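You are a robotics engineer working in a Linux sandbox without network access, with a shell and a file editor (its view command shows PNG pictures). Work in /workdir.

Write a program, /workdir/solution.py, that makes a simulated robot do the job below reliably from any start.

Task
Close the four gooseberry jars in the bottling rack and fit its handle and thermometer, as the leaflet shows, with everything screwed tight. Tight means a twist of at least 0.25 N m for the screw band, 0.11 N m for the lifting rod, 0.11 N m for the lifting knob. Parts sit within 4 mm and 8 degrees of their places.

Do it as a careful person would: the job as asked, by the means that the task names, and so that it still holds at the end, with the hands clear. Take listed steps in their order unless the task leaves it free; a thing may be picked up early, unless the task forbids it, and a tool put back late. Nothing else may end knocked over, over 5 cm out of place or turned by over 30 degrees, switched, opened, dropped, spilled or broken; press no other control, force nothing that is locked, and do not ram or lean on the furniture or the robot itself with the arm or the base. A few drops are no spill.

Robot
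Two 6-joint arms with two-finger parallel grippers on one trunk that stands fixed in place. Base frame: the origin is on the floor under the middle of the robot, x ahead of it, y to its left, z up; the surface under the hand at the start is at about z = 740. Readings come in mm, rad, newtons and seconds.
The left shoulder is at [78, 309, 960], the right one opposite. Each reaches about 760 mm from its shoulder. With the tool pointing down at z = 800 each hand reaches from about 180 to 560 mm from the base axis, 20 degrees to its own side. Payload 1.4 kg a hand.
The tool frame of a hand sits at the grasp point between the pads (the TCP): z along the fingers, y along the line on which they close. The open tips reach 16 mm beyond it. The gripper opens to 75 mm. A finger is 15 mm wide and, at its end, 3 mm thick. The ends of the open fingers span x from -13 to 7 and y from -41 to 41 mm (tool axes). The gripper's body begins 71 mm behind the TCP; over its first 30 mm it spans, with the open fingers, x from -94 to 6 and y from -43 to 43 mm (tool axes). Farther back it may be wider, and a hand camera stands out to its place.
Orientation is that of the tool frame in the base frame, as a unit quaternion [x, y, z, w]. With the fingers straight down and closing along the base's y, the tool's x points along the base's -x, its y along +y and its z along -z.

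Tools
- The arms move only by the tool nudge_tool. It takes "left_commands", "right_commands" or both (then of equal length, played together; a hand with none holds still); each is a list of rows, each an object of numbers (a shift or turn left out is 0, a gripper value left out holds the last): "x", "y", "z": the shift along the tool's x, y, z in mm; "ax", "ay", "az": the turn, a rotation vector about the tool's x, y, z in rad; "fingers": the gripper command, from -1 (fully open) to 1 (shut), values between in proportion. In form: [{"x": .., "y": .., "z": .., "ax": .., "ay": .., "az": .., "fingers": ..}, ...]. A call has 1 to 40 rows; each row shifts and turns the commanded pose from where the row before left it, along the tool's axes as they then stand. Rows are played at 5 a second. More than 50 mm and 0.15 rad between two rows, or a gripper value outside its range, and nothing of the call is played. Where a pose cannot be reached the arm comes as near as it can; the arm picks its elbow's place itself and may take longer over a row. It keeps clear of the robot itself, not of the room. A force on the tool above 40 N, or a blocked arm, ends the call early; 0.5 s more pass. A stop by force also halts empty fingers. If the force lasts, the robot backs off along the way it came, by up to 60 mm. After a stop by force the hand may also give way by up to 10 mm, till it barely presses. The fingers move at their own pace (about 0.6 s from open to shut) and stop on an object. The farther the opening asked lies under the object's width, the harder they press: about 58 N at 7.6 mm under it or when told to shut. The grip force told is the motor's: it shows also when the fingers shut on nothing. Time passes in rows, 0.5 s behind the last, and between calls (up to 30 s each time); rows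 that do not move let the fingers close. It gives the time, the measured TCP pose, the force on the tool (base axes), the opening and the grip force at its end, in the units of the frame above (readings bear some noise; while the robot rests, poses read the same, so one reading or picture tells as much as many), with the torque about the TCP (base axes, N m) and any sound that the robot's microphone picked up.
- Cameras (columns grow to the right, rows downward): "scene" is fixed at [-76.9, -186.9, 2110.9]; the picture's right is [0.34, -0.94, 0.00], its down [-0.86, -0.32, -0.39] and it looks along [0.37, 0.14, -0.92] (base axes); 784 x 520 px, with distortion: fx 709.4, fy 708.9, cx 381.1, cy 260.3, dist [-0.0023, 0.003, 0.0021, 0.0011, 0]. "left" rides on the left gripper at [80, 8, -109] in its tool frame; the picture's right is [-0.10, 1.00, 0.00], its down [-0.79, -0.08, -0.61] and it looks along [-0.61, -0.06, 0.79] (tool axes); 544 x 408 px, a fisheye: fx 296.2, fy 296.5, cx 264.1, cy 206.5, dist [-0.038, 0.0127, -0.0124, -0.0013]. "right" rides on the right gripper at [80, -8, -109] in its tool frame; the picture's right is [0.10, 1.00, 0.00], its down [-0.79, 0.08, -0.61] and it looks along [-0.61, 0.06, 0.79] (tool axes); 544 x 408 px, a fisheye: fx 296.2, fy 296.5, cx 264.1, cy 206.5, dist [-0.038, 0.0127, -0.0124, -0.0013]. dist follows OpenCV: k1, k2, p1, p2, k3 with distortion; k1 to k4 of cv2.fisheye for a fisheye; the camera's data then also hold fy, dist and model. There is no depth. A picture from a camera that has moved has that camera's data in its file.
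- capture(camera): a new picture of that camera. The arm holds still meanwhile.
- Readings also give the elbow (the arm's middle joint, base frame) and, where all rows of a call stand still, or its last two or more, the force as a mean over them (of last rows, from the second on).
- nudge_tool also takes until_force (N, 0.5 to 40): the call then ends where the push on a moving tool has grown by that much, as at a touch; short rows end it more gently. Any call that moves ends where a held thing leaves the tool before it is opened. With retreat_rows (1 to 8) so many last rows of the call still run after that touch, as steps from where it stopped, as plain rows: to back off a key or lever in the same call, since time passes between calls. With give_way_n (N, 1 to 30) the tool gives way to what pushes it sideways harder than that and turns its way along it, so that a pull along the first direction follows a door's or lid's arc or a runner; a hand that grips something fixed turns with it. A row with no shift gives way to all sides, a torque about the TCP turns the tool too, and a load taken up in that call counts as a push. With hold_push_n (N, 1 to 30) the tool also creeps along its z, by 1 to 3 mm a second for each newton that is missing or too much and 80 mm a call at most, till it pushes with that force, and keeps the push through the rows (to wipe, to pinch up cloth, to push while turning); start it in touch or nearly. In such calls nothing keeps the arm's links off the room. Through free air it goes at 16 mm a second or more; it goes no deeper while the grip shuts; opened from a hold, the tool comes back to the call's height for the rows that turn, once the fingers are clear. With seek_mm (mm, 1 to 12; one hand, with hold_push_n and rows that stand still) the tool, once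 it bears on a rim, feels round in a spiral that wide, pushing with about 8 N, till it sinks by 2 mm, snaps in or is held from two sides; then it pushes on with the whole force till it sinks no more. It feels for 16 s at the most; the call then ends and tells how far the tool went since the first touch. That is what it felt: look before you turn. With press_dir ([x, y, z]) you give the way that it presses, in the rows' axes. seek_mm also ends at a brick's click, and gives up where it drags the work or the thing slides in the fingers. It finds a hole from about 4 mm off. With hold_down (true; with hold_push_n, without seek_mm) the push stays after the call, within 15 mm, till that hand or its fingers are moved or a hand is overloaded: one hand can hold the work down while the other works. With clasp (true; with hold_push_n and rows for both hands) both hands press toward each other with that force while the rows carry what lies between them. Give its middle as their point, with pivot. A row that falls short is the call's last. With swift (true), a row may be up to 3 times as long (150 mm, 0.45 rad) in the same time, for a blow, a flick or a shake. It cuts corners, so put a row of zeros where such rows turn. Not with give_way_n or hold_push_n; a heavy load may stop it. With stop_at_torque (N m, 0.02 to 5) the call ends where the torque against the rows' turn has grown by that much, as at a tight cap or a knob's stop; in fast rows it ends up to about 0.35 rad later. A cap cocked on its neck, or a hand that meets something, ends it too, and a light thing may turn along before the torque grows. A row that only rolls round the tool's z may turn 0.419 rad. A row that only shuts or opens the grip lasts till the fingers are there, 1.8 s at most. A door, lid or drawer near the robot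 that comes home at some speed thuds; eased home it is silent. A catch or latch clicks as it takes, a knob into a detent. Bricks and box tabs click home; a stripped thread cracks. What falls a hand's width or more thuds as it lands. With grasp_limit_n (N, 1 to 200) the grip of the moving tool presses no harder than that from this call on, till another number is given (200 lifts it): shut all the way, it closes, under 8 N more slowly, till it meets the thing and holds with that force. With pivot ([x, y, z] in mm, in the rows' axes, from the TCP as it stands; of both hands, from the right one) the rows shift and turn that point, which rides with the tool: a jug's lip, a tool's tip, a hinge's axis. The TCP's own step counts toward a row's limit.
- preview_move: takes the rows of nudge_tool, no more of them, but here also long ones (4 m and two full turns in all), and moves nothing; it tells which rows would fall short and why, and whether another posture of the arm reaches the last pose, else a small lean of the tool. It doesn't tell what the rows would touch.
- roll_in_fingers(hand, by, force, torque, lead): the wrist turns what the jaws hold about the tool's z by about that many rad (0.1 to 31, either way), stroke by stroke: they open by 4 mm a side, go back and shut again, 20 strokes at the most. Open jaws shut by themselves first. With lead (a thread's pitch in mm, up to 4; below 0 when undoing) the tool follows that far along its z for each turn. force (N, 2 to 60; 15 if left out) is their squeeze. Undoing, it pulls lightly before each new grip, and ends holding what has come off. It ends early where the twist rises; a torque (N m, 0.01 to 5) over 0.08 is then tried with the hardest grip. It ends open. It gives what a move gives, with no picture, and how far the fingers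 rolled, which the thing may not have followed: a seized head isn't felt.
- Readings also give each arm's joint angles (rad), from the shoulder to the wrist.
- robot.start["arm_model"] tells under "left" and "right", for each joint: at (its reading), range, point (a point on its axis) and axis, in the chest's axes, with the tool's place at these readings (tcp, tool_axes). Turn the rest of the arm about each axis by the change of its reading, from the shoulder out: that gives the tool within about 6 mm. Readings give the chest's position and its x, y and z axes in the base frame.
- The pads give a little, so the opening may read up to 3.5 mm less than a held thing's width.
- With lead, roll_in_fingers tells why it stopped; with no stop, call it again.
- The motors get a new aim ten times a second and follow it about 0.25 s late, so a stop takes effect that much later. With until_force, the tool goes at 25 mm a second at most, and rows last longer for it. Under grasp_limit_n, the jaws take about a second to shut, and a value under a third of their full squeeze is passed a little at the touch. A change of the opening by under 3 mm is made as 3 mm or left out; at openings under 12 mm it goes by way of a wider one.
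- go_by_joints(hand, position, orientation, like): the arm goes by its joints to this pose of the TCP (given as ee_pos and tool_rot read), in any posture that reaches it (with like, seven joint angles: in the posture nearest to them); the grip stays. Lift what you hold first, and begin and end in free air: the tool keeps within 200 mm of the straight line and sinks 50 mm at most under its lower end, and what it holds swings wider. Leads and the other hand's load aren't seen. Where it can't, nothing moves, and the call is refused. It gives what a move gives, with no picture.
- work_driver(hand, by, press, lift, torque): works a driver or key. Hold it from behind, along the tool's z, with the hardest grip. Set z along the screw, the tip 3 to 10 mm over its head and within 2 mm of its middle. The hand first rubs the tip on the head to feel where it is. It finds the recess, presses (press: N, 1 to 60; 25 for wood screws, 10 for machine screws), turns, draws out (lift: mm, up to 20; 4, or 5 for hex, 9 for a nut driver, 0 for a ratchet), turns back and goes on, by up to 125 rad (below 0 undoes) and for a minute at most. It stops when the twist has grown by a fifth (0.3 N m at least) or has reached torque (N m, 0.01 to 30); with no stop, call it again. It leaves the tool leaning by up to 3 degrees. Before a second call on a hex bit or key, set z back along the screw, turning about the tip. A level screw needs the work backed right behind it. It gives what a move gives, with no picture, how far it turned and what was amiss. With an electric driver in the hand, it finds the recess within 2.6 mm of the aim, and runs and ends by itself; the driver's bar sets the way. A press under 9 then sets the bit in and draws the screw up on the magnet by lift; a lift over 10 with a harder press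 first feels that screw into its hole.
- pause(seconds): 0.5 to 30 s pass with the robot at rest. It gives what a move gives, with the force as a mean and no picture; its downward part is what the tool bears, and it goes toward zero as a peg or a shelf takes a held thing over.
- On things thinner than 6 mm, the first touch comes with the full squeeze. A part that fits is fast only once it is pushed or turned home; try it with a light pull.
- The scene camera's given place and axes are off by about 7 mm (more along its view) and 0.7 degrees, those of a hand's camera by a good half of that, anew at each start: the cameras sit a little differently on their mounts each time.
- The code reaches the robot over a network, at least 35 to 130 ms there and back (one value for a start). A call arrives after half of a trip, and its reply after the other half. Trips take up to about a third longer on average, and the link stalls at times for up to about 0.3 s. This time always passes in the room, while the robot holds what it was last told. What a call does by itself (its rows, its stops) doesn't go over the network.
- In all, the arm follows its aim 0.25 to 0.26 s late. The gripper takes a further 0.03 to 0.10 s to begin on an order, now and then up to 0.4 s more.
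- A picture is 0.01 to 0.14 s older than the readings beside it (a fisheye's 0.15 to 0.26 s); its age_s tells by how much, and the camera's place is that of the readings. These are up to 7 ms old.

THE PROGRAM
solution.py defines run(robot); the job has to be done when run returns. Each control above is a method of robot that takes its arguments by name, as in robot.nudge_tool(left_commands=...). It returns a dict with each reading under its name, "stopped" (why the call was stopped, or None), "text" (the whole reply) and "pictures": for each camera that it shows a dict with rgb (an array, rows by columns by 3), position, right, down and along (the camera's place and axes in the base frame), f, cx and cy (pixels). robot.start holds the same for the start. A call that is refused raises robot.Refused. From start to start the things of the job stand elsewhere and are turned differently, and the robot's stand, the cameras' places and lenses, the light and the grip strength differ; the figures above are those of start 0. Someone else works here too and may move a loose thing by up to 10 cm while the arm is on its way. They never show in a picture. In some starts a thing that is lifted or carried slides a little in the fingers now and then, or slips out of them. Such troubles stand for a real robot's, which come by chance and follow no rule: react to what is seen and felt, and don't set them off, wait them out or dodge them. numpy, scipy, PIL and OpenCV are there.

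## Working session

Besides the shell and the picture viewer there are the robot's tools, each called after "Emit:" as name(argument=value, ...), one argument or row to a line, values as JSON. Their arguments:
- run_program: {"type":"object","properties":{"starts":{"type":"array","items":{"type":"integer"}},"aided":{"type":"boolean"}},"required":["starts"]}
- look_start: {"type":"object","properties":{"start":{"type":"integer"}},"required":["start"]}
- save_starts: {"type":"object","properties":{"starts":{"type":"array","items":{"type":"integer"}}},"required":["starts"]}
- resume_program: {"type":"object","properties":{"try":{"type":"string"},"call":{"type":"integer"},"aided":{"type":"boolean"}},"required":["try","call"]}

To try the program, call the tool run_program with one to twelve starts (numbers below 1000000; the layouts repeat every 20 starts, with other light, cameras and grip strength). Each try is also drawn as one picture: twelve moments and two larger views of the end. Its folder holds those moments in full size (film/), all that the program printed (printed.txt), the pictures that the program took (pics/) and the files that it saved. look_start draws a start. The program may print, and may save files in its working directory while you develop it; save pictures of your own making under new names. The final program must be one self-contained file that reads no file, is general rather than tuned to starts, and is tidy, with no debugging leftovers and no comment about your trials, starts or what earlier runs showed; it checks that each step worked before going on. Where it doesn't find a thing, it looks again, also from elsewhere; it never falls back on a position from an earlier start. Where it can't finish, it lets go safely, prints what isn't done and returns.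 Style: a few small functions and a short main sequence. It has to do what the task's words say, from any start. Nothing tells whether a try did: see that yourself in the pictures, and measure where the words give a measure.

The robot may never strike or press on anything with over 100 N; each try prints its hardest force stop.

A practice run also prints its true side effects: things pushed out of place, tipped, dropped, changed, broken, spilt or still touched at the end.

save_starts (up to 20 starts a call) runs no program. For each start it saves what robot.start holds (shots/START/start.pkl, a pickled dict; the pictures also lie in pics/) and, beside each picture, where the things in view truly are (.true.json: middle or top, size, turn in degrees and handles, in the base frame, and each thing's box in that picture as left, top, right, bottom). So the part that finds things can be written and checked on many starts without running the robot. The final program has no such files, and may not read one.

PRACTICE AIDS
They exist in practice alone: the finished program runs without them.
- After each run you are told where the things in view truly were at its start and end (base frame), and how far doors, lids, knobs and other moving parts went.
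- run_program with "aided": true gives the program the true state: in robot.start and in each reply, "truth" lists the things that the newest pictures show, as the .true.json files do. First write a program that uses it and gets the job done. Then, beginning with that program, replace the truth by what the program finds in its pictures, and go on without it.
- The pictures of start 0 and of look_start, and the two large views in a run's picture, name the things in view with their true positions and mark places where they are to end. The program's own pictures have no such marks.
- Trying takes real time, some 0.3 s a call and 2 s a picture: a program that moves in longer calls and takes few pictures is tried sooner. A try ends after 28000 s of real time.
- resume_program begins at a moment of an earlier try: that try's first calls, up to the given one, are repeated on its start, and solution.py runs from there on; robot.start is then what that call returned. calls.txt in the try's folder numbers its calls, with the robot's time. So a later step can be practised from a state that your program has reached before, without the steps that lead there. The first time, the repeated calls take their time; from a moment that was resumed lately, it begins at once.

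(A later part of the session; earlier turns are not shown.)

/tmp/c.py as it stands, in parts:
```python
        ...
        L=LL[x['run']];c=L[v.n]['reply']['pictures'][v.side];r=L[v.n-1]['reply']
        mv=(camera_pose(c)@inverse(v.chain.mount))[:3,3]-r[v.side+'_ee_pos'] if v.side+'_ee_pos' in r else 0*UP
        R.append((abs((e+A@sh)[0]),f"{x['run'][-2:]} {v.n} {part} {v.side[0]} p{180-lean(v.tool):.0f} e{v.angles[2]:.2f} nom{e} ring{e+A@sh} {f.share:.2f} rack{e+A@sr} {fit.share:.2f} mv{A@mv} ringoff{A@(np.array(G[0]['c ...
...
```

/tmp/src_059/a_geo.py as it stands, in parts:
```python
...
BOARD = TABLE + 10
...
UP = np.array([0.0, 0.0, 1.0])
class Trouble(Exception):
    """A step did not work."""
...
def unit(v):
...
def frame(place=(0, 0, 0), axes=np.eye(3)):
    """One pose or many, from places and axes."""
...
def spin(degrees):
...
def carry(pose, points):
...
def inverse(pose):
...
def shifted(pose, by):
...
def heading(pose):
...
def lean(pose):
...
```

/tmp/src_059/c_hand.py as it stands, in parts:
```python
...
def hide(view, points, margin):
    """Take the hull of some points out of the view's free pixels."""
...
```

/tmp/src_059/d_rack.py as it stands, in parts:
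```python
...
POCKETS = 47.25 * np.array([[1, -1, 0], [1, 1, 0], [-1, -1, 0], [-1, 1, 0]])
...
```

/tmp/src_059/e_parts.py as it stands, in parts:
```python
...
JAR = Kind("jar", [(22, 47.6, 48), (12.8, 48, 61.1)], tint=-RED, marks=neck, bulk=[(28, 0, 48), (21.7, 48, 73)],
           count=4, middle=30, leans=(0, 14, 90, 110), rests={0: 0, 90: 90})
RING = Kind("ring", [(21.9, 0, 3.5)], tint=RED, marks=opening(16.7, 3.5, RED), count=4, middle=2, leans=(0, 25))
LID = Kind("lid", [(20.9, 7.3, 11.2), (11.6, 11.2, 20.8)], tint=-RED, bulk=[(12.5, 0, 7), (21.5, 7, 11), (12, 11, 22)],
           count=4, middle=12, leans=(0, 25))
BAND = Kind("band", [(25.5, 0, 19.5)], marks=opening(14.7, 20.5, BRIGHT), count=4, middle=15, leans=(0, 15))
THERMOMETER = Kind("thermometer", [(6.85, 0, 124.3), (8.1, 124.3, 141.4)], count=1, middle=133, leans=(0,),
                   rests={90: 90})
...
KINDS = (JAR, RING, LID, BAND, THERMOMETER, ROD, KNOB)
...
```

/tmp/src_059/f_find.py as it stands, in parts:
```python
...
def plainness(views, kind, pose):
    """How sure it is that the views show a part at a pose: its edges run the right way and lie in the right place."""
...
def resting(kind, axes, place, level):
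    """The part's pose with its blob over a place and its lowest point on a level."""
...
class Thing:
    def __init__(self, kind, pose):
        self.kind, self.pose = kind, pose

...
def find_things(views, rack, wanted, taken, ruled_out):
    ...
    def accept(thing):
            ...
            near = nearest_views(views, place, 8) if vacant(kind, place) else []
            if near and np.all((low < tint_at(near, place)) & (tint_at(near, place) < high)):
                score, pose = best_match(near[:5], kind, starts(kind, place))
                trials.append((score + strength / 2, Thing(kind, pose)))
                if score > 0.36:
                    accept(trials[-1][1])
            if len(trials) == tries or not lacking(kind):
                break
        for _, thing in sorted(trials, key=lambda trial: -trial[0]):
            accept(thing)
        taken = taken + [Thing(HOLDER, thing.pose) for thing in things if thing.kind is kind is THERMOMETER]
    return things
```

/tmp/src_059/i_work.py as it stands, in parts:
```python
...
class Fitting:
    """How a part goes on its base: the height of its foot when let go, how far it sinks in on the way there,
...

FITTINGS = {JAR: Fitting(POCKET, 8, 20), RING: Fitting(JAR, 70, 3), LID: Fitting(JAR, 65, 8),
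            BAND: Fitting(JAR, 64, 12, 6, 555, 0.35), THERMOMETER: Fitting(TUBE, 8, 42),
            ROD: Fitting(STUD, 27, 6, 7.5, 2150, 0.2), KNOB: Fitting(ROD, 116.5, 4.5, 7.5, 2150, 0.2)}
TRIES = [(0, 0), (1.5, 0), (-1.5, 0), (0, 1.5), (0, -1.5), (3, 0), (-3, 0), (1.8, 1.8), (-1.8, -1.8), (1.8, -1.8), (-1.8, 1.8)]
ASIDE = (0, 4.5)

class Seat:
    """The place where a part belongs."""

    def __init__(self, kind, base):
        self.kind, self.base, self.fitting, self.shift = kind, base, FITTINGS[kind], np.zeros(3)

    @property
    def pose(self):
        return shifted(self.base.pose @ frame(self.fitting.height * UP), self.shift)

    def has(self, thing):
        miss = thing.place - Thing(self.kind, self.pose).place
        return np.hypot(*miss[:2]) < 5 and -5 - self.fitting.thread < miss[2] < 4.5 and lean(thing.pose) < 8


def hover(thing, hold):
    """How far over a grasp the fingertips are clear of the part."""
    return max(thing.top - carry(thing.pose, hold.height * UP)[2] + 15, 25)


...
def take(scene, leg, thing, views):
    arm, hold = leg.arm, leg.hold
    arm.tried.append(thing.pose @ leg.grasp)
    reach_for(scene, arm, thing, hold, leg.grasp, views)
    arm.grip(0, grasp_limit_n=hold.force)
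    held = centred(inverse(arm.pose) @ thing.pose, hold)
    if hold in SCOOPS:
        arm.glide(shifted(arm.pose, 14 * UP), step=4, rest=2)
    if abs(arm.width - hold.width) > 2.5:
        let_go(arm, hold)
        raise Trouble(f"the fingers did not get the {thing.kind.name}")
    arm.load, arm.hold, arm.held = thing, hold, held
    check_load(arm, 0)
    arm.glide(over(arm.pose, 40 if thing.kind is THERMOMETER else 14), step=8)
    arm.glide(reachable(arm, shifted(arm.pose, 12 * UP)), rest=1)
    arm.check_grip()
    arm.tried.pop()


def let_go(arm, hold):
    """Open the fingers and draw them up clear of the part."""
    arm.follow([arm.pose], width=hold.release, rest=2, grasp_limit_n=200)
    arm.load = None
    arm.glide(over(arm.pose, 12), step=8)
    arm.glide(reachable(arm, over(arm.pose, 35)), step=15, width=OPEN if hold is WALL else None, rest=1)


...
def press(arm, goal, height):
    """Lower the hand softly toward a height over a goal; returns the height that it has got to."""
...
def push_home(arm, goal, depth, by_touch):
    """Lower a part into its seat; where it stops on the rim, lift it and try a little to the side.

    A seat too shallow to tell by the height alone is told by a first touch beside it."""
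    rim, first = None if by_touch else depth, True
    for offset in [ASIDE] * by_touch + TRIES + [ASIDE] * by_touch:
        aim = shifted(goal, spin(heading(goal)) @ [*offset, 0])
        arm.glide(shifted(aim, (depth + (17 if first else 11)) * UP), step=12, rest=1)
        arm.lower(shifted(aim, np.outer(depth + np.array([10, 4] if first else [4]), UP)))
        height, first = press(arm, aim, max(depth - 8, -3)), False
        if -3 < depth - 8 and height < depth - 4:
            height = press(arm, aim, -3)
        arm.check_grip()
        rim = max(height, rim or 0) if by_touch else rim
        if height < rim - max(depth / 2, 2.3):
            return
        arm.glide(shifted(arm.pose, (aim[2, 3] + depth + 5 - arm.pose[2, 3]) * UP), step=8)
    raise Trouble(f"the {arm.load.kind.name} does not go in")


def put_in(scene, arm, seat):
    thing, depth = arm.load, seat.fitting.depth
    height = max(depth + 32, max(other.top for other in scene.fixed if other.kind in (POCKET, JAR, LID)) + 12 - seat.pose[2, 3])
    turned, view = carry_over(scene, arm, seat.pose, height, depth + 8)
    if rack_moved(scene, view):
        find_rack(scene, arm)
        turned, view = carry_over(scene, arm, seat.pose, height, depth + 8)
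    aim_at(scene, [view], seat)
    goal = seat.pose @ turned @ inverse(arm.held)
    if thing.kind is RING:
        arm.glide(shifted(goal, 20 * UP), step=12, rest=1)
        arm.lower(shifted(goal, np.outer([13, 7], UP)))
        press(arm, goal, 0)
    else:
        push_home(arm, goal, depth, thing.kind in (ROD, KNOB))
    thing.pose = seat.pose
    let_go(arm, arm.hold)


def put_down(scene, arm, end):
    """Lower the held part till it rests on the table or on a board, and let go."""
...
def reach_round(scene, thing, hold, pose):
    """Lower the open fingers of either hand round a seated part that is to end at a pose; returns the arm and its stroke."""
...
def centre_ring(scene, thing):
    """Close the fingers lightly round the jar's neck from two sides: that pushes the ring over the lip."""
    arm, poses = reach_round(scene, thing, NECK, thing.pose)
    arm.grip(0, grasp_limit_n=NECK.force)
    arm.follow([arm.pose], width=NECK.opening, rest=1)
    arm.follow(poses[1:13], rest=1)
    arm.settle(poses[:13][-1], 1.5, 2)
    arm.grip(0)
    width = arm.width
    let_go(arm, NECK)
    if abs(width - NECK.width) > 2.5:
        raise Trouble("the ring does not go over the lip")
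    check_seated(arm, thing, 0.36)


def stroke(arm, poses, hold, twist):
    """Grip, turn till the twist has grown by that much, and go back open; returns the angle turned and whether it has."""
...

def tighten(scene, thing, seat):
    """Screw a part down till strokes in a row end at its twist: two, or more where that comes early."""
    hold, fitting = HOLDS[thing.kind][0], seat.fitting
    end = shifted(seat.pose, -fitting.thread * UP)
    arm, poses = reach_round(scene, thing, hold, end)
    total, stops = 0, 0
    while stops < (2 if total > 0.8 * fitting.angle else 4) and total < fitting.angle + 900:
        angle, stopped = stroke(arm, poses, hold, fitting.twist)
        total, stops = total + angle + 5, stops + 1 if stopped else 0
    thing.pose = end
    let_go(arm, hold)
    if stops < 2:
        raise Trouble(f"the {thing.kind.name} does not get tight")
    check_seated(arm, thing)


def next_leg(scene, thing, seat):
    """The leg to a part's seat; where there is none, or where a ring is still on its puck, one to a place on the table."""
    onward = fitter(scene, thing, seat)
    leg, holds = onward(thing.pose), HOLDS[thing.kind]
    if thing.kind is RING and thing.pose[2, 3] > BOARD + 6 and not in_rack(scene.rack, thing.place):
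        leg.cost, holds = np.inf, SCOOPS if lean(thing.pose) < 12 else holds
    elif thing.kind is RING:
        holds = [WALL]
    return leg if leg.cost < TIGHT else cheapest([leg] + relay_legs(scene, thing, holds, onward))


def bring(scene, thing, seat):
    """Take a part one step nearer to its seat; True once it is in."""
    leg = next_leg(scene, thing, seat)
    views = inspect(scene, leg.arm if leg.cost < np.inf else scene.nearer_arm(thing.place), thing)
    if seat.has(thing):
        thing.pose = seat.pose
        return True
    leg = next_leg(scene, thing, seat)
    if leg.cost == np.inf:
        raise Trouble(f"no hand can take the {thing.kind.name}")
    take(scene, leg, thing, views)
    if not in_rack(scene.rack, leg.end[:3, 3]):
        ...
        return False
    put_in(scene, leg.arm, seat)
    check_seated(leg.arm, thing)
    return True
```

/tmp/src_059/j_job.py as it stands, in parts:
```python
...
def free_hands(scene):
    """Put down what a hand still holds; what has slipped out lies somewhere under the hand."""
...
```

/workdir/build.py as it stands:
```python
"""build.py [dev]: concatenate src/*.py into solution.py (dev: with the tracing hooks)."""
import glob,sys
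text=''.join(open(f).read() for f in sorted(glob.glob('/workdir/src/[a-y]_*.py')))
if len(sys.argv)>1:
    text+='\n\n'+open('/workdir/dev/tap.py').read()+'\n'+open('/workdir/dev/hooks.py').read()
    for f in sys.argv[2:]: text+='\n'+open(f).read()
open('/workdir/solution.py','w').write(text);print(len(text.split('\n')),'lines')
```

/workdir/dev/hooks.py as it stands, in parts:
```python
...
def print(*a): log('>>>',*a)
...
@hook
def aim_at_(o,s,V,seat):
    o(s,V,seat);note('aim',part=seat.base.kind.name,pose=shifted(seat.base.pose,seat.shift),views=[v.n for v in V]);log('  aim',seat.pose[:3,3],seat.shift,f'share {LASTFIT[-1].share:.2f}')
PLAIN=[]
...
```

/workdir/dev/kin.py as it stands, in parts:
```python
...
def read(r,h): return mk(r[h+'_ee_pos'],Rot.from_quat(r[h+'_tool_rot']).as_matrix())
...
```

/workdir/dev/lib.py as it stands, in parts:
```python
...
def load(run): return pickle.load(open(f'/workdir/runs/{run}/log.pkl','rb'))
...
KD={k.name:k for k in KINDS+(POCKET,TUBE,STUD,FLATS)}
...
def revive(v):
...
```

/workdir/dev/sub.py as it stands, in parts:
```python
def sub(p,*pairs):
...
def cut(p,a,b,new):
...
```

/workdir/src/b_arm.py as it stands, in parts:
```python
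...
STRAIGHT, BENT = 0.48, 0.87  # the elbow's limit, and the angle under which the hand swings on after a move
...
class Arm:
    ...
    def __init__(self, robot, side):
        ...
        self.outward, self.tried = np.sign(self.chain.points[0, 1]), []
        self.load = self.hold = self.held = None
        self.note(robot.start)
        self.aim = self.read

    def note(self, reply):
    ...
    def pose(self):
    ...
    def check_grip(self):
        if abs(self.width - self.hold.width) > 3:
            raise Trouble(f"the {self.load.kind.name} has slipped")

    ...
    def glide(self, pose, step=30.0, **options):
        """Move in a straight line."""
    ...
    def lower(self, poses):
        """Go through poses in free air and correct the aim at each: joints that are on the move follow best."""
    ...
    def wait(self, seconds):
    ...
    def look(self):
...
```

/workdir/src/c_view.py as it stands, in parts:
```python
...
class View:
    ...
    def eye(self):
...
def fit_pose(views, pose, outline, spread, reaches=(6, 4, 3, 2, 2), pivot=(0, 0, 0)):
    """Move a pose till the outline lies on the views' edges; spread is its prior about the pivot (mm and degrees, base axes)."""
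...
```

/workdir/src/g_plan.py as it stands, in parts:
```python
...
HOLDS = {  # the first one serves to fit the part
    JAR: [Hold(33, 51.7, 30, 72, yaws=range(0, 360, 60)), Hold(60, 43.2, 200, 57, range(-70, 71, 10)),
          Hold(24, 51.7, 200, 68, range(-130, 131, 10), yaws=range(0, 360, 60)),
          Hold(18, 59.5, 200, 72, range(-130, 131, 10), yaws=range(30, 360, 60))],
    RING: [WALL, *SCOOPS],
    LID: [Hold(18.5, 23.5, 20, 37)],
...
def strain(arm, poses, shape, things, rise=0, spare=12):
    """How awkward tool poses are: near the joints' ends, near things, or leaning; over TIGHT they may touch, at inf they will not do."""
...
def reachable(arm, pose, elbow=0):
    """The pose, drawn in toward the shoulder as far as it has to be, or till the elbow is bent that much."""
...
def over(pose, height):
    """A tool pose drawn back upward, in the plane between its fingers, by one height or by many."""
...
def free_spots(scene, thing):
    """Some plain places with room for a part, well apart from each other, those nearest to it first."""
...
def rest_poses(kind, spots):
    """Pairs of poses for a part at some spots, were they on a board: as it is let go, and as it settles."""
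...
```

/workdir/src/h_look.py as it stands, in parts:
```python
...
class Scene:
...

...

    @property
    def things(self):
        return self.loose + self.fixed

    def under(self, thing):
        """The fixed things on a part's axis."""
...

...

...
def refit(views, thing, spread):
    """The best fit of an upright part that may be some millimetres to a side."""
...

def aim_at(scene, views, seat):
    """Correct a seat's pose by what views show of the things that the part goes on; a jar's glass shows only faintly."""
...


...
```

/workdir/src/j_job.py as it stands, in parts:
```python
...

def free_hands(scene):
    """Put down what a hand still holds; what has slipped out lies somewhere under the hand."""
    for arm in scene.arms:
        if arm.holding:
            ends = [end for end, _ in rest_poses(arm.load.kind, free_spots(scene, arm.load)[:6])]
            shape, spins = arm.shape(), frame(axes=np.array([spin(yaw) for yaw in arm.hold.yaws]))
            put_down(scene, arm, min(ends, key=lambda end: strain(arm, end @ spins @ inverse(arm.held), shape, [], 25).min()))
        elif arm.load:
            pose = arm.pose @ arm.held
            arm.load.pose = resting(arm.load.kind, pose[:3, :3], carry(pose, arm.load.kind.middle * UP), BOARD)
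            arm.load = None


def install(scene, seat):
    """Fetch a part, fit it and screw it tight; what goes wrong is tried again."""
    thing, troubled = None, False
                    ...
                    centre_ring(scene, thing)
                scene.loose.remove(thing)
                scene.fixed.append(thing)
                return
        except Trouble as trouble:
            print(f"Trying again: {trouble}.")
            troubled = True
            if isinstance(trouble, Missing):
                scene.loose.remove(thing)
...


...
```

```bash
cd /workdir; sed -i 's/inverse(v.chain.mount)/inverse(Chain(L[min(L)]["reply"],v.side).mount)/' /tmp/c.py; dev/py /tmp/c.py
```

```text
36 556 lid l p35 e0.92 nom[ 2.2 -0.1  2.8] ring[6.  0.1 3.2] 0.80 rack[ 0.7 -2.3  0.2] 0.81 mv[ 0.1  0.9 -0.2] ringoff[-0.6  0.8  0. ] held [ 3.8 -0.4 11.1]
36 801 band r p45 e2.22 nom[-5.3  0.7 -2.6] ring[-4.5  0.6 -1.1] 0.61 rack[-3.7  0.9  0.1] 0.69 mv[-0.8  0.6 -0.1] ringoff[0.9 0.4 0. ] held [ 0.  -0.1 10.5]
53 1604 band r p19 e0.90 nom[1.8 1.  0.9] ring[4.4 1.1 1.8] 0.76 rack[2.5 1.3 1.5] 0.91 mv[-0.5  0.4  0.2] ringoff[0.8 0.6 0. ] held [ 1.4  0.1 10.1]
22 898 band r p9 e0.96 nom[ 4.6 -0.5  3.1] ring[ 3.8 -0.2  2.4] 0.54 rack[5.  0.2 3.2] 0.94 mv[ 0.2 -0.  -0.3] ringoff[0. 0. 0.] held [-0.8 -0.1  8.8]
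35 722 band r p39 e1.26 nom[-0.8  0.2  3. ] ring[3.8 1.4 2.3] 0.59 rack[0.1 0.8 1.2] 0.91 mv[-0.9 -0.6 -0.8] ringoff[0.8 0.6 0. ] held [-1.   0.1 12.1]
22 1030 band r p0 e1.33 nom[ 1.5  1.7 -0.1] ring[3.4 0.6 4.5] 0.74 rack[2.1 0.2 2.4] 0.89 mv[ 0.4 -0.3 -0. ] ringoff[1.  0.2 0. ] held [ 1.8 -0.2 10.3]
35 802 band r p44 e0.69 nom[-0.5  2.5  3.3] ring[-2.8  1.2  0.2] 0.50 rack[0.3 2.2 3.5] 1.00 mv[-1.5 -1.4 -0.7] ringoff[-0.8  0.5  0. ] held [ 0.1  0.2 10.5]
27 636 band l p30 e0.94 nom[-0.6  0.6  3. ] ring[ 2.7  0.1 -0.1] 0.65 rack[ 1.5 -0.9  0.6] 0.81 mv[-0.4 -0.2 -0.1] ringoff[0.5 0.8 0. ] held [0.1 0.1 9.7]
27 784 band r p15 e0.76 nom[-0.4  1.1 -0.3] ring[ 2.5 -0.5  2.1] 0.77 rack[-0.4  0.2 -0.7] 0.93 mv[ 0.2 -0.2 -0.4] ringoff[0. 0. 0.] held [0.1 0.  9.9]
36 527 lid r p34 e2.12 nom[-1.7  0.3 -0.4] ring[2.2 0.9 1.5] 0.78 rack[0.2 0.7 1. ] 0.84 mv[-0.3  0.3 -0.2] ringoff[0. 0. 0.] held [ 1.2 -0.  11.9]
30 557 lid l p20 e0.99 nom[-2.5 -3.  -0.8] ring[-2.2 -0.6 -2.3] 0.82 rack[-2.1 -2.1 -1.1] 1.00 mv[-0.5  0.5  0.3] ringoff[0. 0. 0.] held [-0.1  0.1 10.5]
27 607 lid l p39 e2.06 nom[ 0.1 -3.1 -0.7] ring[ 2.2 -1.6 -0.5] 0.77 rack[-0.4 -3.1 -1.3] 0.65 mv[-0.2 -0.3 -0.2] ringoff[ 0.3 -1.4  0. ] held [ 1.8  0.1 11.1]
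26 655 band l p8 e0.82 nom[ 1.3  2.  -0.1] ring[ 2.1 -0.4  2. ] 0.72 rack[ 1.6  0.1 -0.1] 0.96 mv[0.4 0.1 0.2] ringoff[-0.2 -1.   0. ] held [-6.9  0.5  3.6]
35 590 band r p29 e0.78 nom[-1.5  1.3  0.9] ring[2.1 0.8 0.9] 0.67 rack[-1.4  1.  -0.9] 1.00 mv[-0.9 -0.5 -0.7] ringoff[0. 0. 0.] held [-0.8  0.4  9.4]
22 831 lid l p40 e0.62 nom[ 1.9 -3.8  0.1] ring[ 2.  -0.7  0.8] 0.78 rack[-2.  -0.5 -0.8] 1.00 mv[-0.4 -0.4  0.5] ringoff[ 1.4 -0.2  0. ] held [ 2.5  0.1 11.6]
35 689 band l p44 e1.46 nom[-1.6 -1.5  1.4] ring[ 2.  -0.5  0.1] 0.65 rack[-1.5 -4.9 -0.8] 1.00 mv[-0.6  0.6 -0.8] ringoff[0. 0. 0.] held [-1.5  0.2  6.5]
31 701 band r p19 e0.72 nom[-0.8  0.9  0.9] ring[ 1.9 -0.1  1.7] 0.63 rack[-0.1  0.8  1.2] 0.89 mv[0.3 0.3 0.4] ringoff[0. 0. 0.] held [ 1.6 -0.4 10.5]
36 592 band r p10 e0.65 nom[2.  1.7 2. ] ring[1.9 0.4 5.5] 0.79 rack[0.3 1.2 3.1] 0.97 mv[-0.2  0.  -0.1] ringoff[-1.  -0.2  0. ] held [ 2.1  0.  10.9]
26 557 lid l p5 e1.25 nom[ 0.4  2.9 -0.8] ring[1.9 0.9 3.6] 0.95 rack[ 2.6  1.6 -0.8] 0.98 mv[-0.3  0.7 -0.4] ringoff[-0.9 -0.4  0. ] held [ 1.6  0.2 11.4]
36 501 lid r p30 e1.38 nom[0.  1.9 0.6] ring[1.8 0.9 0.8] 0.79 rack[1.8 2.4 0.7] 0.88 mv[-0.2 -0.  -0. ] ringoff[0. 0. 0.] held [ 3.1  0.1 11.4]
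31 675 lid l p20 e0.95 nom[ 1.6 -0.1 -0.7] ring[ 1.7 -0.1  1.9] 0.85 rack[ 0.3 -0.8 -0.6] 0.94 mv[ 0.7 -2.  -0.2] ringoff[0. 0. 0.] held [ 1.6  0.  11.1]
35 532 lid l p30 e1.56 nom[ 0.4 -1.3 -0.7] ring[1.6 0.3 0.4] 0.82 rack[-0.1 -0.7 -1.4] 0.84 mv[-0.3  0.5  0.2] ringoff[0. 0. 0.] held [ 2.4  0.3 11.1]
30 629 lid l p29 e1.79 nom[-1.2 -1.5 -1. ] ring[-0.1 -0.3  0.1] 0.83 rack[-2.4 -1.1 -1.1] 0.94 mv[-0.7  0.5  0.1] ringoff[-0.8  0.7  0. ] held [ 2.3 -0.1 12.4]
30 531 lid l p30 e0.85 nom[-1.1 -1.8  1.2] ring[-0.1 -0.3 -0.4] 0.89 rack[-0.1 -0.3  1.3] 0.84 mv[-0.9  0.2  0.3] ringoff[0. 0. 0.] held [ 3.9  0.1 10.6]
26 499 lid l p10 e0.86 nom[ 0.5  0.3 -0. ] ring[ 0.1 -0.1 -0.4] 0.89 rack[ 0.6  0.9 -0.1] 0.97 mv[ 0.1 -0.3 -0.1] ringoff[-0.2 -1.   0. ] held [ 0.8  0.3 10.8]
31 592 lid r p30 e1.24 nom[-2.5  0.9  0.1] ring[0.  0.4 0. ] 0.83 rack[-1.1  0.6  0.9] 0.93 mv[0.6 2.1 1.3] ringoff[-0.4  0.9  0. ] held [ 1.6 -0.4 11.4]
```

```bash
cd /workdir; cat > /tmp/a.py <<'E'
from lib import *
D=pickle.load(open('/tmp/aims.pkl','rb'));Z=[]
np.set_printoptions(precision=1)
class S(Scene):
    def __init__(s): pass
def rackfit(s,v,b,z=3,t=.1):
    fit=fit_pose([v],s.rack,s.outline,[3,3,z,t,t,.3],(6,5,4,3,2,2),pivot=carry(inverse(s.rack),b.pose[:3,3]))
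    return fit.pose@inverse(s.rack)@b.pose if fit.share>.4 else b.pose
OUT={}
for part in('ring','lid','band'):
  out=[];k=0
  for x in D:
    if x['what']!='aim' or x['part']!=part: continue
    v=revive(x['view']);st=x['state'];LP=x['load']['pose'];hide(v,carry(LP,KD[part].hull),2)
    s=S();s.rack=st['rack'];s.fixed=[Thing(KD[k],p) for k,p in st['fixed'] if k in KD]
    P=frame(min(carry(st['rack'],POCKETS),key=lambda p:np.linalg.norm(p[:2]-x['pose'][:2,3]))+8*UP,s.rack[:3,:3])
    base=Thing(JAR,P) if part=='ring' else Thing(RING,shifted(P,70*UP))
    J=[t for t in v.truth if 'jar' in t['name'] and np.hypot(*(np.array(t['centre'][:2])-P[:2,3]))<25];H=[t for t in v.truth if part in t['name'] and t['centre'][2]>845]
    if J and H:
        mid={'ring':1.75,'lid':11,'band':10.5}[part]
        tr=(np.array(H[0]['centre'])-J[0]['centre']);lp=carry(LP,[0,0,mid]);A=np.eye(3);A[:2,:2]=unit(v.tool[:2,:2].T)
        e=A@(tr-(lp-P[:3,3]))+36*UP
        r=rackfit(s,v,base);r2=rackfit(s,v,base,3,1)
        f=refit([v],Thing(base.kind,r),[2,2,2,.1,.1,.1])
        if f.share>.3: out.append([e,A@(r-base.pose)[:3,3],A@(r2-base.pose)[:3,3],A@(f.pose-base.pose)[:3,3],A@unit(v.eye-shifted(P,70*UP)[:3,3])])
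    v.rgb=v.raw=None
  OUT[part]=np.array(out)
pickle.dump(OUT,open('/tmp/aimout.pkl','wb'))
E
dev/py /tmp/a.py; cat > /tmp/c.py <<'E'
from lib import *
O=pickle.load(open('/tmp/aimout.pkl','rb'));O['both']=np.vstack([O['lid'],O['band']])
for k in('ring','both'):
    e,r,r2,f,u=O[k].transpose(1,0,2);dot=lambda a:(a*u).sum(1,keepdims=True)
    print(k,len(e))
    def rep(n,s): x=e+s;print('  ',n,x.mean(0).round(2),x.std(0).round(2),np.sort(np.abs(x[:,0]))[-4:].round(1))
    rep('nom',0);rep('rack',r);rep('rack2',r2);rep('fit',f)
    for a,b in((1,0),(.7,0),(.5,0),(.33,.33),(.5,.5),(0,1),(0,.5)): rep((a,b),f+u*(a*dot(r-f)+b*dot(-f)))
    for a in (.5,.7): rep(('mix',a),f*[1-a,1,1-a]+r*[a,0,a])
    for a in (.5,.7): rep(('mixn',a),f*[1-a,1,1-a])
    rep('3',f*[.33,1,.33]+r*[.33,0,.33])
E
dev/py /tmp/c.py
```

```text
ring 37
   nom [0.36 0.59 0.69] [1.21 1.13 1.31] [1.9 2.2 2.2 2.3]
   rack [0.47 0.62 0.63] [1.14 1.17 1.06] [2.  2.  2.  2.7]
   rack2 [0.45 0.65 0.46] [1.17 1.19 0.9 ] [1.9 2.  2.1 2.6]
   fit [-0.06  0.25  0.56] [0.87 0.7  0.98] [1.3 1.4 1.5 3. ]
   (1, 0) [0.14 0.28 0.82] [0.87 0.7  0.99] [1.5 1.6 1.8 2.5]
   (0.7, 0) [0.08 0.27 0.74] [0.86 0.7  0.97] [1.5 1.5 1.7 2.7]
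   (0.5, 0) [0.04 0.27 0.69] [0.86 0.7  0.97] [1.4 1.5 1.6 2.8]
   (0.33, 0.33) [0.07 0.27 0.71] [0.85 0.69 0.94] [1.3 1.5 1.6 2.7]
   (0.5, 0.5) [0.14 0.29 0.79] [0.86 0.68 0.97] [1.6 1.6 1.7 2.5]
   (0, 1) [0.14 0.29 0.77] [0.91 0.66 1.09] [1.5 1.7 2.  2.4]
   (0, 0.5) [0.04 0.27 0.67] [0.85 0.68 0.95] [1.3 1.4 1.4 2.7]
   ('mix', 0.5) [0.21 0.25 0.6 ] [0.97 0.7  0.99] [1.6 1.7 2.1 2.4]
   ('mix', 0.7) [0.31 0.25 0.61] [1.03 0.7  1.01] [1.7 1.8 2.1 2.3]
   ('mixn', 0.5) [0.15 0.25 0.63] [0.93 0.7  1.02] [1.7 1.7 1.8 2.3]
   ('mixn', 0.7) [0.23 0.25 0.65] [1.02 0.7  1.12] [1.9 1.9 2.  2. ]
   3 [0.26 0.25 0.63] [0.97 0.7  1.  ] [1.8 1.8 2.1 2.1]
both 53
   nom [-0.52 -0.24  0.45] [1.63 1.71 1.38] [2.8 3.5 4.6 5.3]
   rack [-0.22 -0.03  0.17] [1.65 1.33 1.4 ] [2.6 3.  4.2 5. ]
   rack2 [-0.42 -0.02  0.2 ] [1.58 1.19 1.34] [3.1 3.1 4.  4.8]
   fit [0.96 0.02 0.4 ] [1.6  0.69 1.34] [4.  4.2 4.4 5.5]
   (1, 0) [ 0.18  0.01 -0.35] [1.56 0.72 1.35] [2.5 3.3 4.  4.5]
   (0.7, 0) [ 0.42  0.01 -0.12] [1.51 0.71 1.3 ] [2.6 3.6 4.1 4.3]
   (0.5, 0) [0.57 0.01 0.02] [1.51 0.71 1.29] [3.4 3.9 4.1 4.2]
   (0.33, 0.33) [ 0.44  0.02 -0.11] [1.5  0.71 1.21] [3.4 3.6 4.2 4.7]
   (0.5, 0.5) [ 0.18  0.02 -0.37] [1.52 0.72 1.2 ] [2.4 3.2 4.4 4.9]
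   (0, 1) [ 0.17  0.03 -0.38] [1.57 0.73 1.15] [3.  3.4 4.3 5.8]
   (0, 0.5) [0.56 0.02 0.01] [1.54 0.71 1.19] [3.7 4.1 4.5 5. ]
   ('mix', 0.5) [0.37 0.02 0.29] [1.53 0.69 1.28] [3.2 3.4 4.2 4.5]
   ('mix', 0.7) [0.14 0.02 0.24] [1.55 0.69 1.31] [2.3 3.  4.2 4.7]
   ('mixn', 0.5) [0.22 0.02 0.43] [1.51 0.69 1.17] [3.1 3.9 4.3 4.7]
   ('mixn', 0.7) [-0.08  0.02  0.44] [1.54 0.69 1.21] [2.6 3.2 4.4 5. ]
   3 [0.07 0.02 0.34] [1.5  0.69 1.2 ] [2.8 2.8 4.5 4.6]
```

```bash
cd /workdir; ls runs | grep ^059; for f in runs/059*/trace.txt; do echo $f | cut -c6-20; awk '/== band/{p=1} /== thermo/{p=0} p&&/press -3|strokes|>>>|seated/' $f | sed -E 's/ +/ /g; s/from \[[^]]*\] //; s/truth.*(t[0-9.]+)$/\1/' | cut -d' ' -f4- | awk '{ if ($1=="press") printf "%s ", $0; else if ($1=="strokes") print substr($0,1,110); else if ($1==">>>") print $0}' | sed -E 's/press -3 to//g; s/w [0-9.]+//g' | cut -c1-260; done
```

```text
059_start20
059_start22
059_start26
059_start27
059_start30
059_start31
059_start34
059_start35
059_start36
059_start53
059_start20/tra
 [-0.2 -0.2 -0.2] F [2.1 1.3 3.2]  strokes 180:-2.0/0.04 180:-1.5/0.04 180:-1.6/0.08 15S:0.1/0.04 8S:-0.1/-0.08
 [-0.2 -0.2 -0.7] F [ 0.4 -0.1 1.6]  strokes 120:-1.0/0.03 120:-1.2/0.05 120:-1.3/0.06 120:-1.8/0.09 75S:-0.6/0.02 15S:-0.3/0.01
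059_start22/tra
 [ 0.8 0.9 -2.1] F [-0.1 -1.1 0. ]  strokes 172:-1.4/0.14 172:-1.4/0.10 172:-2.1/0.06 38S:-0.3/0.00 0S:0.5/0.04
 [1. 0.4 0. ] F [0.2 1.2 2.4]  
059_start26/tra
 [ 1.9 0.5 -0.1] F [ 0.9 -0.1 1.5]  strokes 128:-1.3/0.08 128:-1.4/0.14 128:-0.6/0.08 128:-1.3/0.09 45S:-0.5/0.02 8S:-0.1/0.00
 [-0.1 0.5 -0. ] F [0.4 0.4 2.2]  strokes 150:-1.1/0.07 150:-1.3/0.09 150:-1.8/0.09 105S:-1.2/0.04 0S:0.0/0.01
 [ 0.1 -1.4 0.4] F [0.3 0.1 2.2]  strokes 180:-1.6/0.12 180:-1.0/0.04 180:-1.3/0.07 15S:-0.0/0.02 8S:0.1/-0.01
 [ 0.3 -1. 2.3] F [-2.7 0.6 6.3]  strokes 180:-1.2/0.06 180:-1.1/0.06 180:-1.4/0.08 15S:0.1/0.03 8S:-0.1/-0.07
059_start27/tra
 [-0.7 0.2 -0.7] F [ 2.8 -1.4 0.7]  strokes 98:-1.9/0.03 98:-0.7/0.09 98:-1.6/0.09 98:-1.4/0.06 98:-1.8/0.05 75S:-0.5/-0.03 0S:-0.7/0.01
 [2.3 1.1 6.1] F [-0.2 0.7 2.5]   [ 0.7 -0. -0.8] F [0.5 0.4 1.1]  strokes 112:-1.1/0.09 112:-1.1/0.07 112:-0.3/0.06 112:-0.5/0.11 105S:-0.8/0.00 0S:-0.6/0.07
 [-0.1 -0.6 0.9] F [0.5 0.6 3. ]  strokes 158:-1.4/0.05 158:-1.5/0.10 158:-1.3/0.07 82S:-1.2/-0.02 15S:-0.0/0.03
 [0.5 1.1 1.5] F [-0.4 -0.7 1.9]  strokes 172:-1.1/0.03 172:-1.3/0.05 172:-0.9/0.12 45S:-0.4/-0.03 8S:-0.1/-0.03
059_start30/tra
 [ 0.2 -0.5 -1. ] F [0.1 0. 0.6]  strokes 172:-1.7/0.06 172:-0.8/0.07 172:-1.1/0.01 38S:-0.5/0.03 0S:-0.4/0.03
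 [-1.4 -0.3 -2.1] F [-4.8 -3.1 0.3]  strokes 135:-1.8/0.10 135:-0.7/0.06 135:-1.6/0.09 135:-1.8/0.09 15S:-0.5/0.02 8S:-1.0/0.01
 [1.2 0.7 0.6] F [ 0.2 -0.2 4. ]  strokes 172:-1.1/0.06 172:-1.2/0.05 172:-0.9/0.08 38S:-0.8/-0.01 8S:-0.3/0.00
 [-0.1 0.4 1.1] F [-0.6 -0.6 1.5]  strokes 180:-1.1/0.08 180:-1.3/0.11 180:-0.9/0.04 15S:-0.3/-0.03 0S:-0.1/0.02
059_start31/tra
 [-0.9 -0.3 -1.1] F [-1.5 -1.2 0.3]  strokes 120:-1.5/0.12 120:-1.5/0.07 120:-1.5/0.10 120:-0.6/-0.02 75S:-1.1/0.00 8S:-0.7/0.03
 [1.2 0.5 0.2] F [-4.8 -2.5 -0.4]  strokes 90:-1.6/0.11 90:-1.2/0.07 90:-1.6/0.09 90:-1.0/0.09 90:-1.4/0.05 90:-1.5/0.08 15S:-0.3/0.01 0S:0.1/0.0
 [ 0.1 0.1 -0.4] F [-3.8 -1.1 0.9]  strokes 172:-1.1/0.09 172:-1.8/0.07 172:-1.8/0.10 38S:-0.9/0.02 0S:0.3/-0.06
 [-0.7 0.5 1. ] F [ 0.1 -0.3 3.1]  strokes 158:-2.0/0.06 158:-2.0/0.06 158:-1.8/0.07 82S:-1.5/0.00 8S:0.4/-0.03
059_start34/tra
 [-1.3 -0.5 -1.5] F [-1.8 0.1 1.2]  strokes 135:-1.7/0.05 135:-1.7/0.08 135:-1.5/0.05 135:-0.7/0.05 15S:-0.8/-0.03 8S:-0.3/-0.01
 [0.7 0.5 0.7] F [0.9 0.3 0.7]  strokes 112:-1.3/0.08 112:-1.2/0.10 112:-1.5/0.07 112:-1.4/0.04 105S:-0.7/-0.01 0S:0.2/0.00
>>> Trying again: the band does not seem to sit right.
>>> Trying again: the rack is not to be seen.
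strokes 
>>> Trying again: the band does not seem to sit right.
 [-4.8 -2. 0.7] F [-3. -1.3 -0.5]  >>> Trying again: the band does not seem to sit right.
>>> Trying again: the band does not go in.
>>> Trying again: the rack is not to be seen.
>>> Trying again: the band is not where it was.
 [-0.1 -0.5 -2.1] F [-4.9 -2. -0.1]  >>> Trying again: the band does not seem to sit right.
>>> Trying again: the band is not where it was.
>>> Trying again: the band is not where it was.
059_start35/tra
 [ 0.2 -0.1 3. ] F [0.4 0.2 1.3]  strokes 
>>> Trying again: the band does not seem to sit right.
 [-1.5 0.4 5.9] F [0.3 0.3 3.7]  >>> Trying again: the band does not seem to sit right.
 [ 2.5 -0.7 4.8] F [-1.2 0.7 2.6]  >>> Trying again: the band does not seem to sit right.
 [ 0.3 -0. -1.5] F [1. 0.7 0.6]  strokes 90:-1.0/0.10 90:-1.2/0.08 90:-1.2/0.11 90:-1.0/0.11 90:-0.9/0.06 90:-0.9/0.07 22S:-0.3/0.00 0S:-0.5/-0
 [-0.7 -0. -2. ] F [-1.1 -1.6 2.5]  strokes 112:-1.6/0.07 112:-1.2/0.06 112:-0.5/0.05 112:-0.6/0.06 105S:-0.4/-0.04 8S:-0.9/0.05
 [ 0. -0.5 -0.1] F [-1.9 -1.3 0.9]  strokes 158:-1.0/0.08 158:-1.7/0.08 158:-1.7/0.10 82S:-1.3/0.04 0S:-0.6/-0.01
 [-0.8 -0.7 0.2] F [ 0.4 -0.4 1.3]  strokes 180:-1.7/0.07 180:-1.3/0.11 180:-1.4/0.05 22S:-0.6/0.02 0S:0.1/-0.05
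059_start36/tra
 [ 2. 0.1 -0.1] F [-0.8 -0.3 0.7]  strokes 135:-1.8/0.06 135:-1.6/0.07 135:-1.0/0.06 135:-1.4/0.00 15S:-0.4/-0.01 8S:0.0/0.02
 [ 0.6 -1.2 -0.7] F [ 2.2 -0.1 2.4]  strokes 135:-0.8/0.09 135:-1.1/0.10 135:-1.6/0.05 135:-1.1/0.07 15S:0.0/0.03 8S:-0.7/-0.04
 [0.2 0.4 0.6] F [-1.4 -0.3 5. ]  strokes 180:-2.1/0.04 180:-1.5/0.04 180:-1.9/0.10 15S:-0.3/0.01 15S:-0.4/-0.04
 [-0.8 -0.4 1.5] F [-5.4 -0.8 5.8]  strokes 172:-2.2/0.04 172:-1.4/0.10 172:-0.7/0.05 38S:-0.8/0.00 8S:-0.3/0.01
059_start53/tra
```

```bash
cd /workdir; cat > /tmp/e.py <<'E'
from sub import *
cut('src/h_look.py','def aim_at(',None,'''def aim_at(scene, view, seat):
    """Correct a seat's pose by a view: the thing that the part goes on shows its direction best, and the rack its distance."""
    base, pivot = seat.base, carry(inverse(scene.rack), seat.home[:3, 3])
    fit = fit_pose([view], scene.rack, scene.outline, [3, 3, 2, 0.3, 0.3, 0.3], (6, 5, 4, 3, 2, 2), pivot)
    seat.shift = (carry(fit.pose, pivot) - seat.home[:3, 3]) * (fit.share > 0.4)
    if base.kind in KINDS:
        fit = refit([view], Thing(base.kind, shifted(base.pose, seat.shift)), [2, 2, 2, 0.1, 0.1, 0.1])
        step, sight = (fit.pose - base.pose)[:3, 3] - seat.shift, unit(view.eye - seat.home[:3, 3])
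        seat.shift += (step - sight * (step @ sight)) * (fit.share > 0.25)


def check_seated(arm, thing, least=0.24):
    """Look whether a part is where it was put; once more if it seems not, as the hand may still have been swaying.

    Less is asked of a part that was doubted before and then proved to be there."""
    for _ in range(2):
        views = [arm.look()]
        if plainness(views, thing.kind, refit(views, thing, [1.5, 1.5, 0.7, 1, 1, 1]).pose) > least * 0.85 ** thing.doubts:
            return
        arm.wait(1.5)
    thing.doubts += 1
    raise Trouble(f"the {thing.kind.name} does not seem to sit right")
''')
sub('src/f_find.py','self.kind, self.pose = kind, pose','self.kind, self.pose, self.doubts = kind, pose, 0',
'''        for _, thing in sorted(trials, key=lambda trial: -trial[0]):
            accept(thing)''','''        for score, thing in sorted(trials, key=lambda trial: -trial[0]):
            if score > 0.1:
                accept(thing)''')
sub('src/b_arm.py','self.load = self.hold = self.held = None','self.load = self.hold = self.held = self.clamped = None',
'''    @property
    def holding(self):
        return bool(self.load) and self.width > 2.5

''','',
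'if abs(self.width - self.hold.width) > 3:','if abs(self.width - self.clamped) > 3:')
sub('src/i_work.py','LID: Fitting(JAR, 65, 8),\n            BAND: Fitting(JAR, 64, 12','LID: Fitting(RING, -5, 8),\n            BAND: Fitting(RING, -6, 12',
'TRIES = [(0, 0), (1.5, 0), (-1.5, 0), (0, 1.5), (0, -1.5), (3, 0), (-3, 0), (1.8, 1.8), (-1.8, -1.8), (1.8, -1.8), (-1.8, 1.8)]',
'TRIES = [(0, 0), (1.5, 0), (-1.5, 0), (3, 0), (-3, 0), (0, 1.5), (0, -1.5), (1.8, 1.8), (-1.8, -1.8), (1.8, -1.8), (-1.8, 1.8),\n         (4.5, 0), (-4.5, 0), (0, 3), (0, -3)]')
cut('src/i_work.py','class Seat:','def hover','''class Misfit(Trouble):
    """A part seems to be in its seat, but has to be put in anew."""


class Seat:
    """The place where a part belongs, the correction to it as the hand's camera saw it, and how far the part has been screwed."""

    def __init__(self, kind, base):
        self.kind, self.base, self.fitting = kind, base, FITTINGS[kind]
        self.shift, self.turned, self.misfit = np.zeros(3), 0, False

    @property
    def home(self):
        return self.base.pose @ frame((self.fitting.height - self.fitting.thread) * UP)

    @property
    def pose(self):
        return shifted(self.home, self.shift + self.fitting.thread * UP)

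    def has(self, thing):
        miss = thing.place - Thing(self.kind, self.home).place
        near = np.hypot(*miss[:2]) < (5 if self.kind is RING else 9) and -5 < miss[2] < 4.5 + self.fitting.thread
        return near and lean(thing.pose) < 8 and not self.misfit


''')
sub('src/i_work.py','arm.load, arm.hold, arm.held = thing, hold, held','arm.load, arm.hold, arm.held, arm.clamped, thing.doubts = thing, hold, held, arm.width, 0',
'arm.glide(reachable(arm, over(arm.pose, 35)), step=15,','arm.glide(reachable(arm, over(arm.pose, 35), min(arm.angles[2] + 0.05, BENT)), step=15,',
'''    for offset in [ASIDE] * by_touch + TRIES + [ASIDE] * by_touch:
        aim = shifted(goal, spin(heading(goal)) @ [*offset, 0])
        arm.glide(shifted(aim, (depth + (17 if first else 11)) * UP), step=12, rest=1)
        arm.lower(shifted(aim, np.outer(depth + np.array([10, 4] if first else [4]), UP)))
        height, first = press(arm, aim, max(depth - 8, -3)), False
        if -3 < depth - 8 and height < depth - 4:
            height = press(arm, aim, -3)
''','''    for count, offset in enumerate([ASIDE] * by_touch + TRIES + [ASIDE] * by_touch):
        aim = shifted(goal, spin(heading(goal)) @ [*offset, 0])
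        arm.glide(shifted(aim, (depth + (11 if count else 17)) * UP), step=12, rest=1)
        arm.lower(shifted(aim, np.outer(depth + np.array([4] if count else [10, 4]), UP)))
        height = press(arm, aim, max(depth - 8, -3))
        if -3 < depth - 8 and height < depth - 4:
            height = press(arm, aim, -3)
        if not by_touch and 2 < height < depth - 4:
            height = press(arm, aim, -7)
''','rim, first = None if by_touch else depth, True','rim = None if by_touch else depth',
'if height < rim - max(depth / 2, 2.3):','if height < rim - max(depth / 2, 2.3) and (arm.load.kind is not BAND or height < 2.6 + 0.3 * count):',
'aim_at(scene, [view], seat)','aim_at(scene, view, seat)',
'''    if thing.kind is RING:
        arm.glide(shifted(goal, 20 * UP)''','''    if thing.kind is RING:
        goal = shifted(goal, -0.7 * goal[:3, 1])  # the side away from the fingers has to drop past the lip by itself
        arm.glide(shifted(goal, 20 * UP)''',
'''    thing.pose = seat.pose
    let_go(arm, arm.hold)
''','''    thing.pose, seat.turned, seat.misfit = seat.pose, 0, False
    let_go(arm, arm.hold)
''',
'raise Trouble("the ring does not go over the lip")','raise Misfit("the ring does not go over the lip")',
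'''    put_in(scene, leg.arm, seat)
    check_seated(leg.arm, thing)
''','''    put_in(scene, leg.arm, seat)
    if thing.kind in (JAR, LID, THERMOMETER):
        check_seated(leg.arm, thing)
''')
cut('src/i_work.py','def tighten(','def next_leg','''def tighten(scene, thing, seat):
    """Screw a part down till strokes in a row end at its twist: two, or where that comes early, more and a look at it."""
    hold, fitting = HOLDS[thing.kind][0], seat.fitting
    end = shifted(seat.home, seat.shift)
    arm, poses = reach_round(scene, thing, hold, end)
    stops, early = 0, True
    while stops < (4 if early else 2) and (stops or seat.turned < fitting.angle + 900):
        angle, stopped = stroke(arm, poses, hold, fitting.twist)
        seat.turned += angle + 5 * (angle > 25)
        stops, early = stops + 1 if stopped and angle < 25 else int(stopped), seat.turned < 0.8 * fitting.angle
    thing.pose = end
    let_go(arm, hold)
    if not stops:
        raise Misfit(f"the {thing.kind.name} does not get tight")
    if early:
        check_seated(arm, thing)


''')
cut('src/j_job.py','def free_hands(','def install','''def free_hands(scene):
    """Put down what a hand still holds; what has slipped out lies somewhere under the hand."""
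    for arm in [arm for arm in scene.arms if arm.load]:
        arm.wait(1.5)
        arm.clamped, kind = arm.width, arm.load.kind
        if arm.width > 2.5:
            ends = [end for end, _ in rest_poses(kind, free_spots(scene, arm.load)[:6])]
            shape, spins = arm.shape(), frame(axes=np.array([spin(yaw) for yaw in arm.hold.yaws]))
            put_down(scene, arm, min(ends, key=lambda end: strain(arm, end @ spins @ inverse(arm.held), shape, [], 25).min()))
        else:
            pose = arm.pose @ arm.held
            arm.load.pose, arm.load = resting(kind, pose[:3, :3], carry(pose, kind.middle * UP), BOARD), None


''')
sub('src/j_job.py','''                scene.loose.remove(thing)
                scene.fixed.append(thing)
''','''                scene.loose.remove(thing)
                scene.fixed.append(Thing(thing.kind, seat.home))
''','''            troubled = True
''','''            troubled, seat.misfit = True, seat.misfit or isinstance(trouble, Misfit)
''')
sub('dev/hooks.py',"def aim_at_(o,s,V,seat):\n    o(s,V,seat);note('aim',part=seat.base.kind.name,pose=shifted(seat.base.pose,seat.shift),views=[v.n for v in V])","def aim_at_(o,s,v,seat):\n    o(s,v,seat);note('aim',part=seat.kind.name,pose=shifted(seat.base.pose,seat.shift),views=[v.n])")
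E
dev/py /tmp/e.py; grep -n "holding" src/*.py dev/hooks.py; cat dev/tap.py | head -50; cat /tmp/cfg.py; cat dev/rep.py
```

```text
# development-only recorder: wraps the robot and logs every call without the pixels
import pickle,time
class Tap:
    def __init__(s,robot):
        s._r=robot;s.start=robot.start;s.Refused=robot.Refused;s.f=open('log.pkl','wb');s.n=0;s.truth=robot.start.get('truth');s.clock=robot.start.get('clock',0)
        s.put(dict(kind='start',reply=s.strip(robot.start)))
    def strip(s,r):
        r=dict(r)
        if r.get('pictures'): r['pictures']={c:{k:v for k,v in p.items() if k!='rgb'} for c,p in r['pictures'].items()}
        return r
    def put(s,d): d['n']=s.n;pickle.dump(d,s.f);s.f.flush()
    def __getattr__(s,name):
        def call(**kw):
            r=getattr(s._r,name)(**kw);s.n+=1
            if r.get('truth'): s.truth=r['truth']
            s.clock=r.get('clock',s.clock)
            s.put(dict(kind=name,args=kw,reply=s.strip(r)));return r
        return call
def readlog(run):
    f=open(f'/workdir/runs/{run}/log.pkl','rb');L=[]
    while True:
        try: L.append(pickle.load(f))
        except Exception: return L
SKIP={None:('lid','band','thermometer','rod','knob')}
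"""rep.py NNN [max lines a start] : short digest of each trace"""
import sys,glob,re
M=int(sys.argv[2]) if len(sys.argv)>2 else 14
for d in sorted(glob.glob(f'/workdir/runs/{sys.argv[1]}_start*'),key=lambda d:int(d.split('start')[1])):
    L=open(d+'/trace.txt').read().split('\n');print('##',d.split('_')[-1],L[-2][:40] if len(L)>1 else '');k='';out=[];seen=set()
    for l in L:
        m=re.search(r'== (\w+)',l)
        if m: k=m.group(1)
        if re.search(r'>>>|FAIL|STOCK|RACK|sound|!',l) or ('PUT DOWN' in l and k!='ring'):
            if l in seen: continue
            seen.add(l);out.append('  '+k[:4]+' '+re.sub(r'\s+',' ',l).replace('Trying again: ','').replace('; the commanded pose is now the measured one','').replace('[] ','')[:170])
    print('\n'.join(out[:M]+([f'  ...{len(out)-M} more'] if len(out)>M else [])))
```

```bash
cd /workdir; head -30 dev/det.py; nproc; python build.py dev; python -c "import ast;ast.parse(open('solution.py').read())"
```

```text
import sys;sys.path.insert(0,'/workdir/dev')
from data import *
for k in map(int,sys.argv[1:]):
    V,rack,T,M,C=dataset(k);t0=time.time()
    th=find_things(V,rack,{kd:kd.count for kd in KINDS},[],[]);out=[]
    for kd in KINDS:
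        l=[t for t in th if t.kind is kd];out.append(f"{kd.name[:3]}{len(l)} {100*min([plainness(nearest_views(V,t.place,6),kd,t.pose) for t in l] or [0]):.0f}")
    miss=[(t['name'],t['centre'],t['tilt'],min([(carry(x.pose,t['size'][2]/2*UP)-carry(M,t['centre'])).round() for x in th if x.kind.name in t['name']],key=np.linalg.norm)) for t in T[1:] if not any(x.kind.name in t['name'] and np.linalg.norm(carry(x.pose,t['size'][2]/2*UP)-carry(M,t['centre']))<6 for x in th)]
    err=[]
    for t in T[1:]:
        x=min(th,key=lambda x:np.linalg.norm(x.place-carry(M,t['centre'])))
        if abs(lean(x.pose)-t['tilt'])>5.5: err.append(f"{x.kind.name}:{t['tilt']}/{lean(x.pose):.0f}")
    sp=plain_spots(V)
    print(k,' '.join(out),miss,*err,'knob',th[-1].place.round(),round(lean(th[-1].pose)),'rod',th[-2].pose[:3,3].round(),round(time.time()-t0),flush=True)
    pickle.dump(dict(things=[(t.kind.name,t.pose) for t in th],spots=sp,rack=rack),open(f'/workdir/dev/cache/things{k}.pkl','wb'))
    g,sh=mosaic(V,steepness,5);im=cv2.cvtColor(np.uint8(np.clip(sh[...,0]*1000,0,255)),cv2.COLOR_GRAY2BGR)
    for p in sp: cv2.circle(im,(int((p[1]+680)/2),int((p[0]-200)/2)),2,(0,0,255),-1)
    cv2.imwrite(f'/tmp/sp{k}.png',im[::-1,::-1])
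2
2084 lines
```

```bash
cd /workdir; cat > /tmp/a.py <<'E'
from lib import *
D=pickle.load(open('/tmp/aims.pkl','rb'));Z=[]
np.set_printoptions(precision=1)
class S(Scene):
    def __init__(s): pass
print({(x['what'],x['part']) for x in D})
for part in('ring','lid','band'):
  out=[];k=0
  for x in D:
    if x['what']!='aim' or x['part']!=part: continue
    v=revive(x['view']);st=x['state'];LP=x['load']['pose'];hide(v,carry(LP,KD[part].hull),2)
    s=S();s.rack=st['rack'];s.fixed=[Thing(KD[k],p) for k,p in st['fixed'] if k in KD]
    P=frame(min(carry(st['rack'],POCKETS),key=lambda p:np.linalg.norm(p[:2]-x['pose'][:2,3]))+8*UP,s.rack[:3,:3])
    seat=Seat(KD[part],Thing(JAR,P) if part=='ring' else Thing(RING,shifted(P,70*UP)))
    aim_at(s,v,seat);Q=P[:3,3]+seat.shift;seat.has(Thing(KD[part],seat.pose)) or print('has not')
    J=[t for t in v.truth if 'jar' in t['name'] and np.hypot(*(np.array(t['centre'][:2])-P[:2,3]))<25];H=[t for t in v.truth if part in t['name'] and t['centre'][2]>845]
    if J and H:
        mid={'ring':1.75,'lid':11,'band':10.5}[part]
        tr=(np.array(H[0]['centre'])-J[0]['centre']);lp=carry(LP,[0,0,mid]);A=unit(v.tool[:2,:2].T)
        out.append(np.r_[A@(tr-(lp-Q))[:2],(tr-(lp-Q))[2]+36])
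    v.rgb=v.raw=None
  out=np.array(out);print(part,len(out),out.mean(0).round(2).tolist(),out.std(0).round(2).tolist(),np.abs(out).max(0),seat.pose[2,3])
E
dev/py /tmp/a.py; python -m pyflakes solution.py 2>&1 | head
```

```text
{('aim', 'knob'), ('aim', 'ring'), ('aim', 'lid'), ('aim', 'jar'), ('aim', 'band'), ('aim', 'thermometer'), ('seated', 'ring'), ('aim', 'rod')}
ring 37 [0.19, 0.25, 0.73] [1.05, 0.68, 0.93] [4.  1.7 2.9] 820.065668401108
lid 36 [-0.01, -0.22, -0.57] [1.31, 0.63, 1.08] [2.2 1.7 2.6] 813.058301725632
has not
band 20 [0.66, 0.44, 0.06] [1.93, 0.67, 1.5] [5.2 1.6 3.5] 811.5209394229523
python3.13: No module named pyflakes
```

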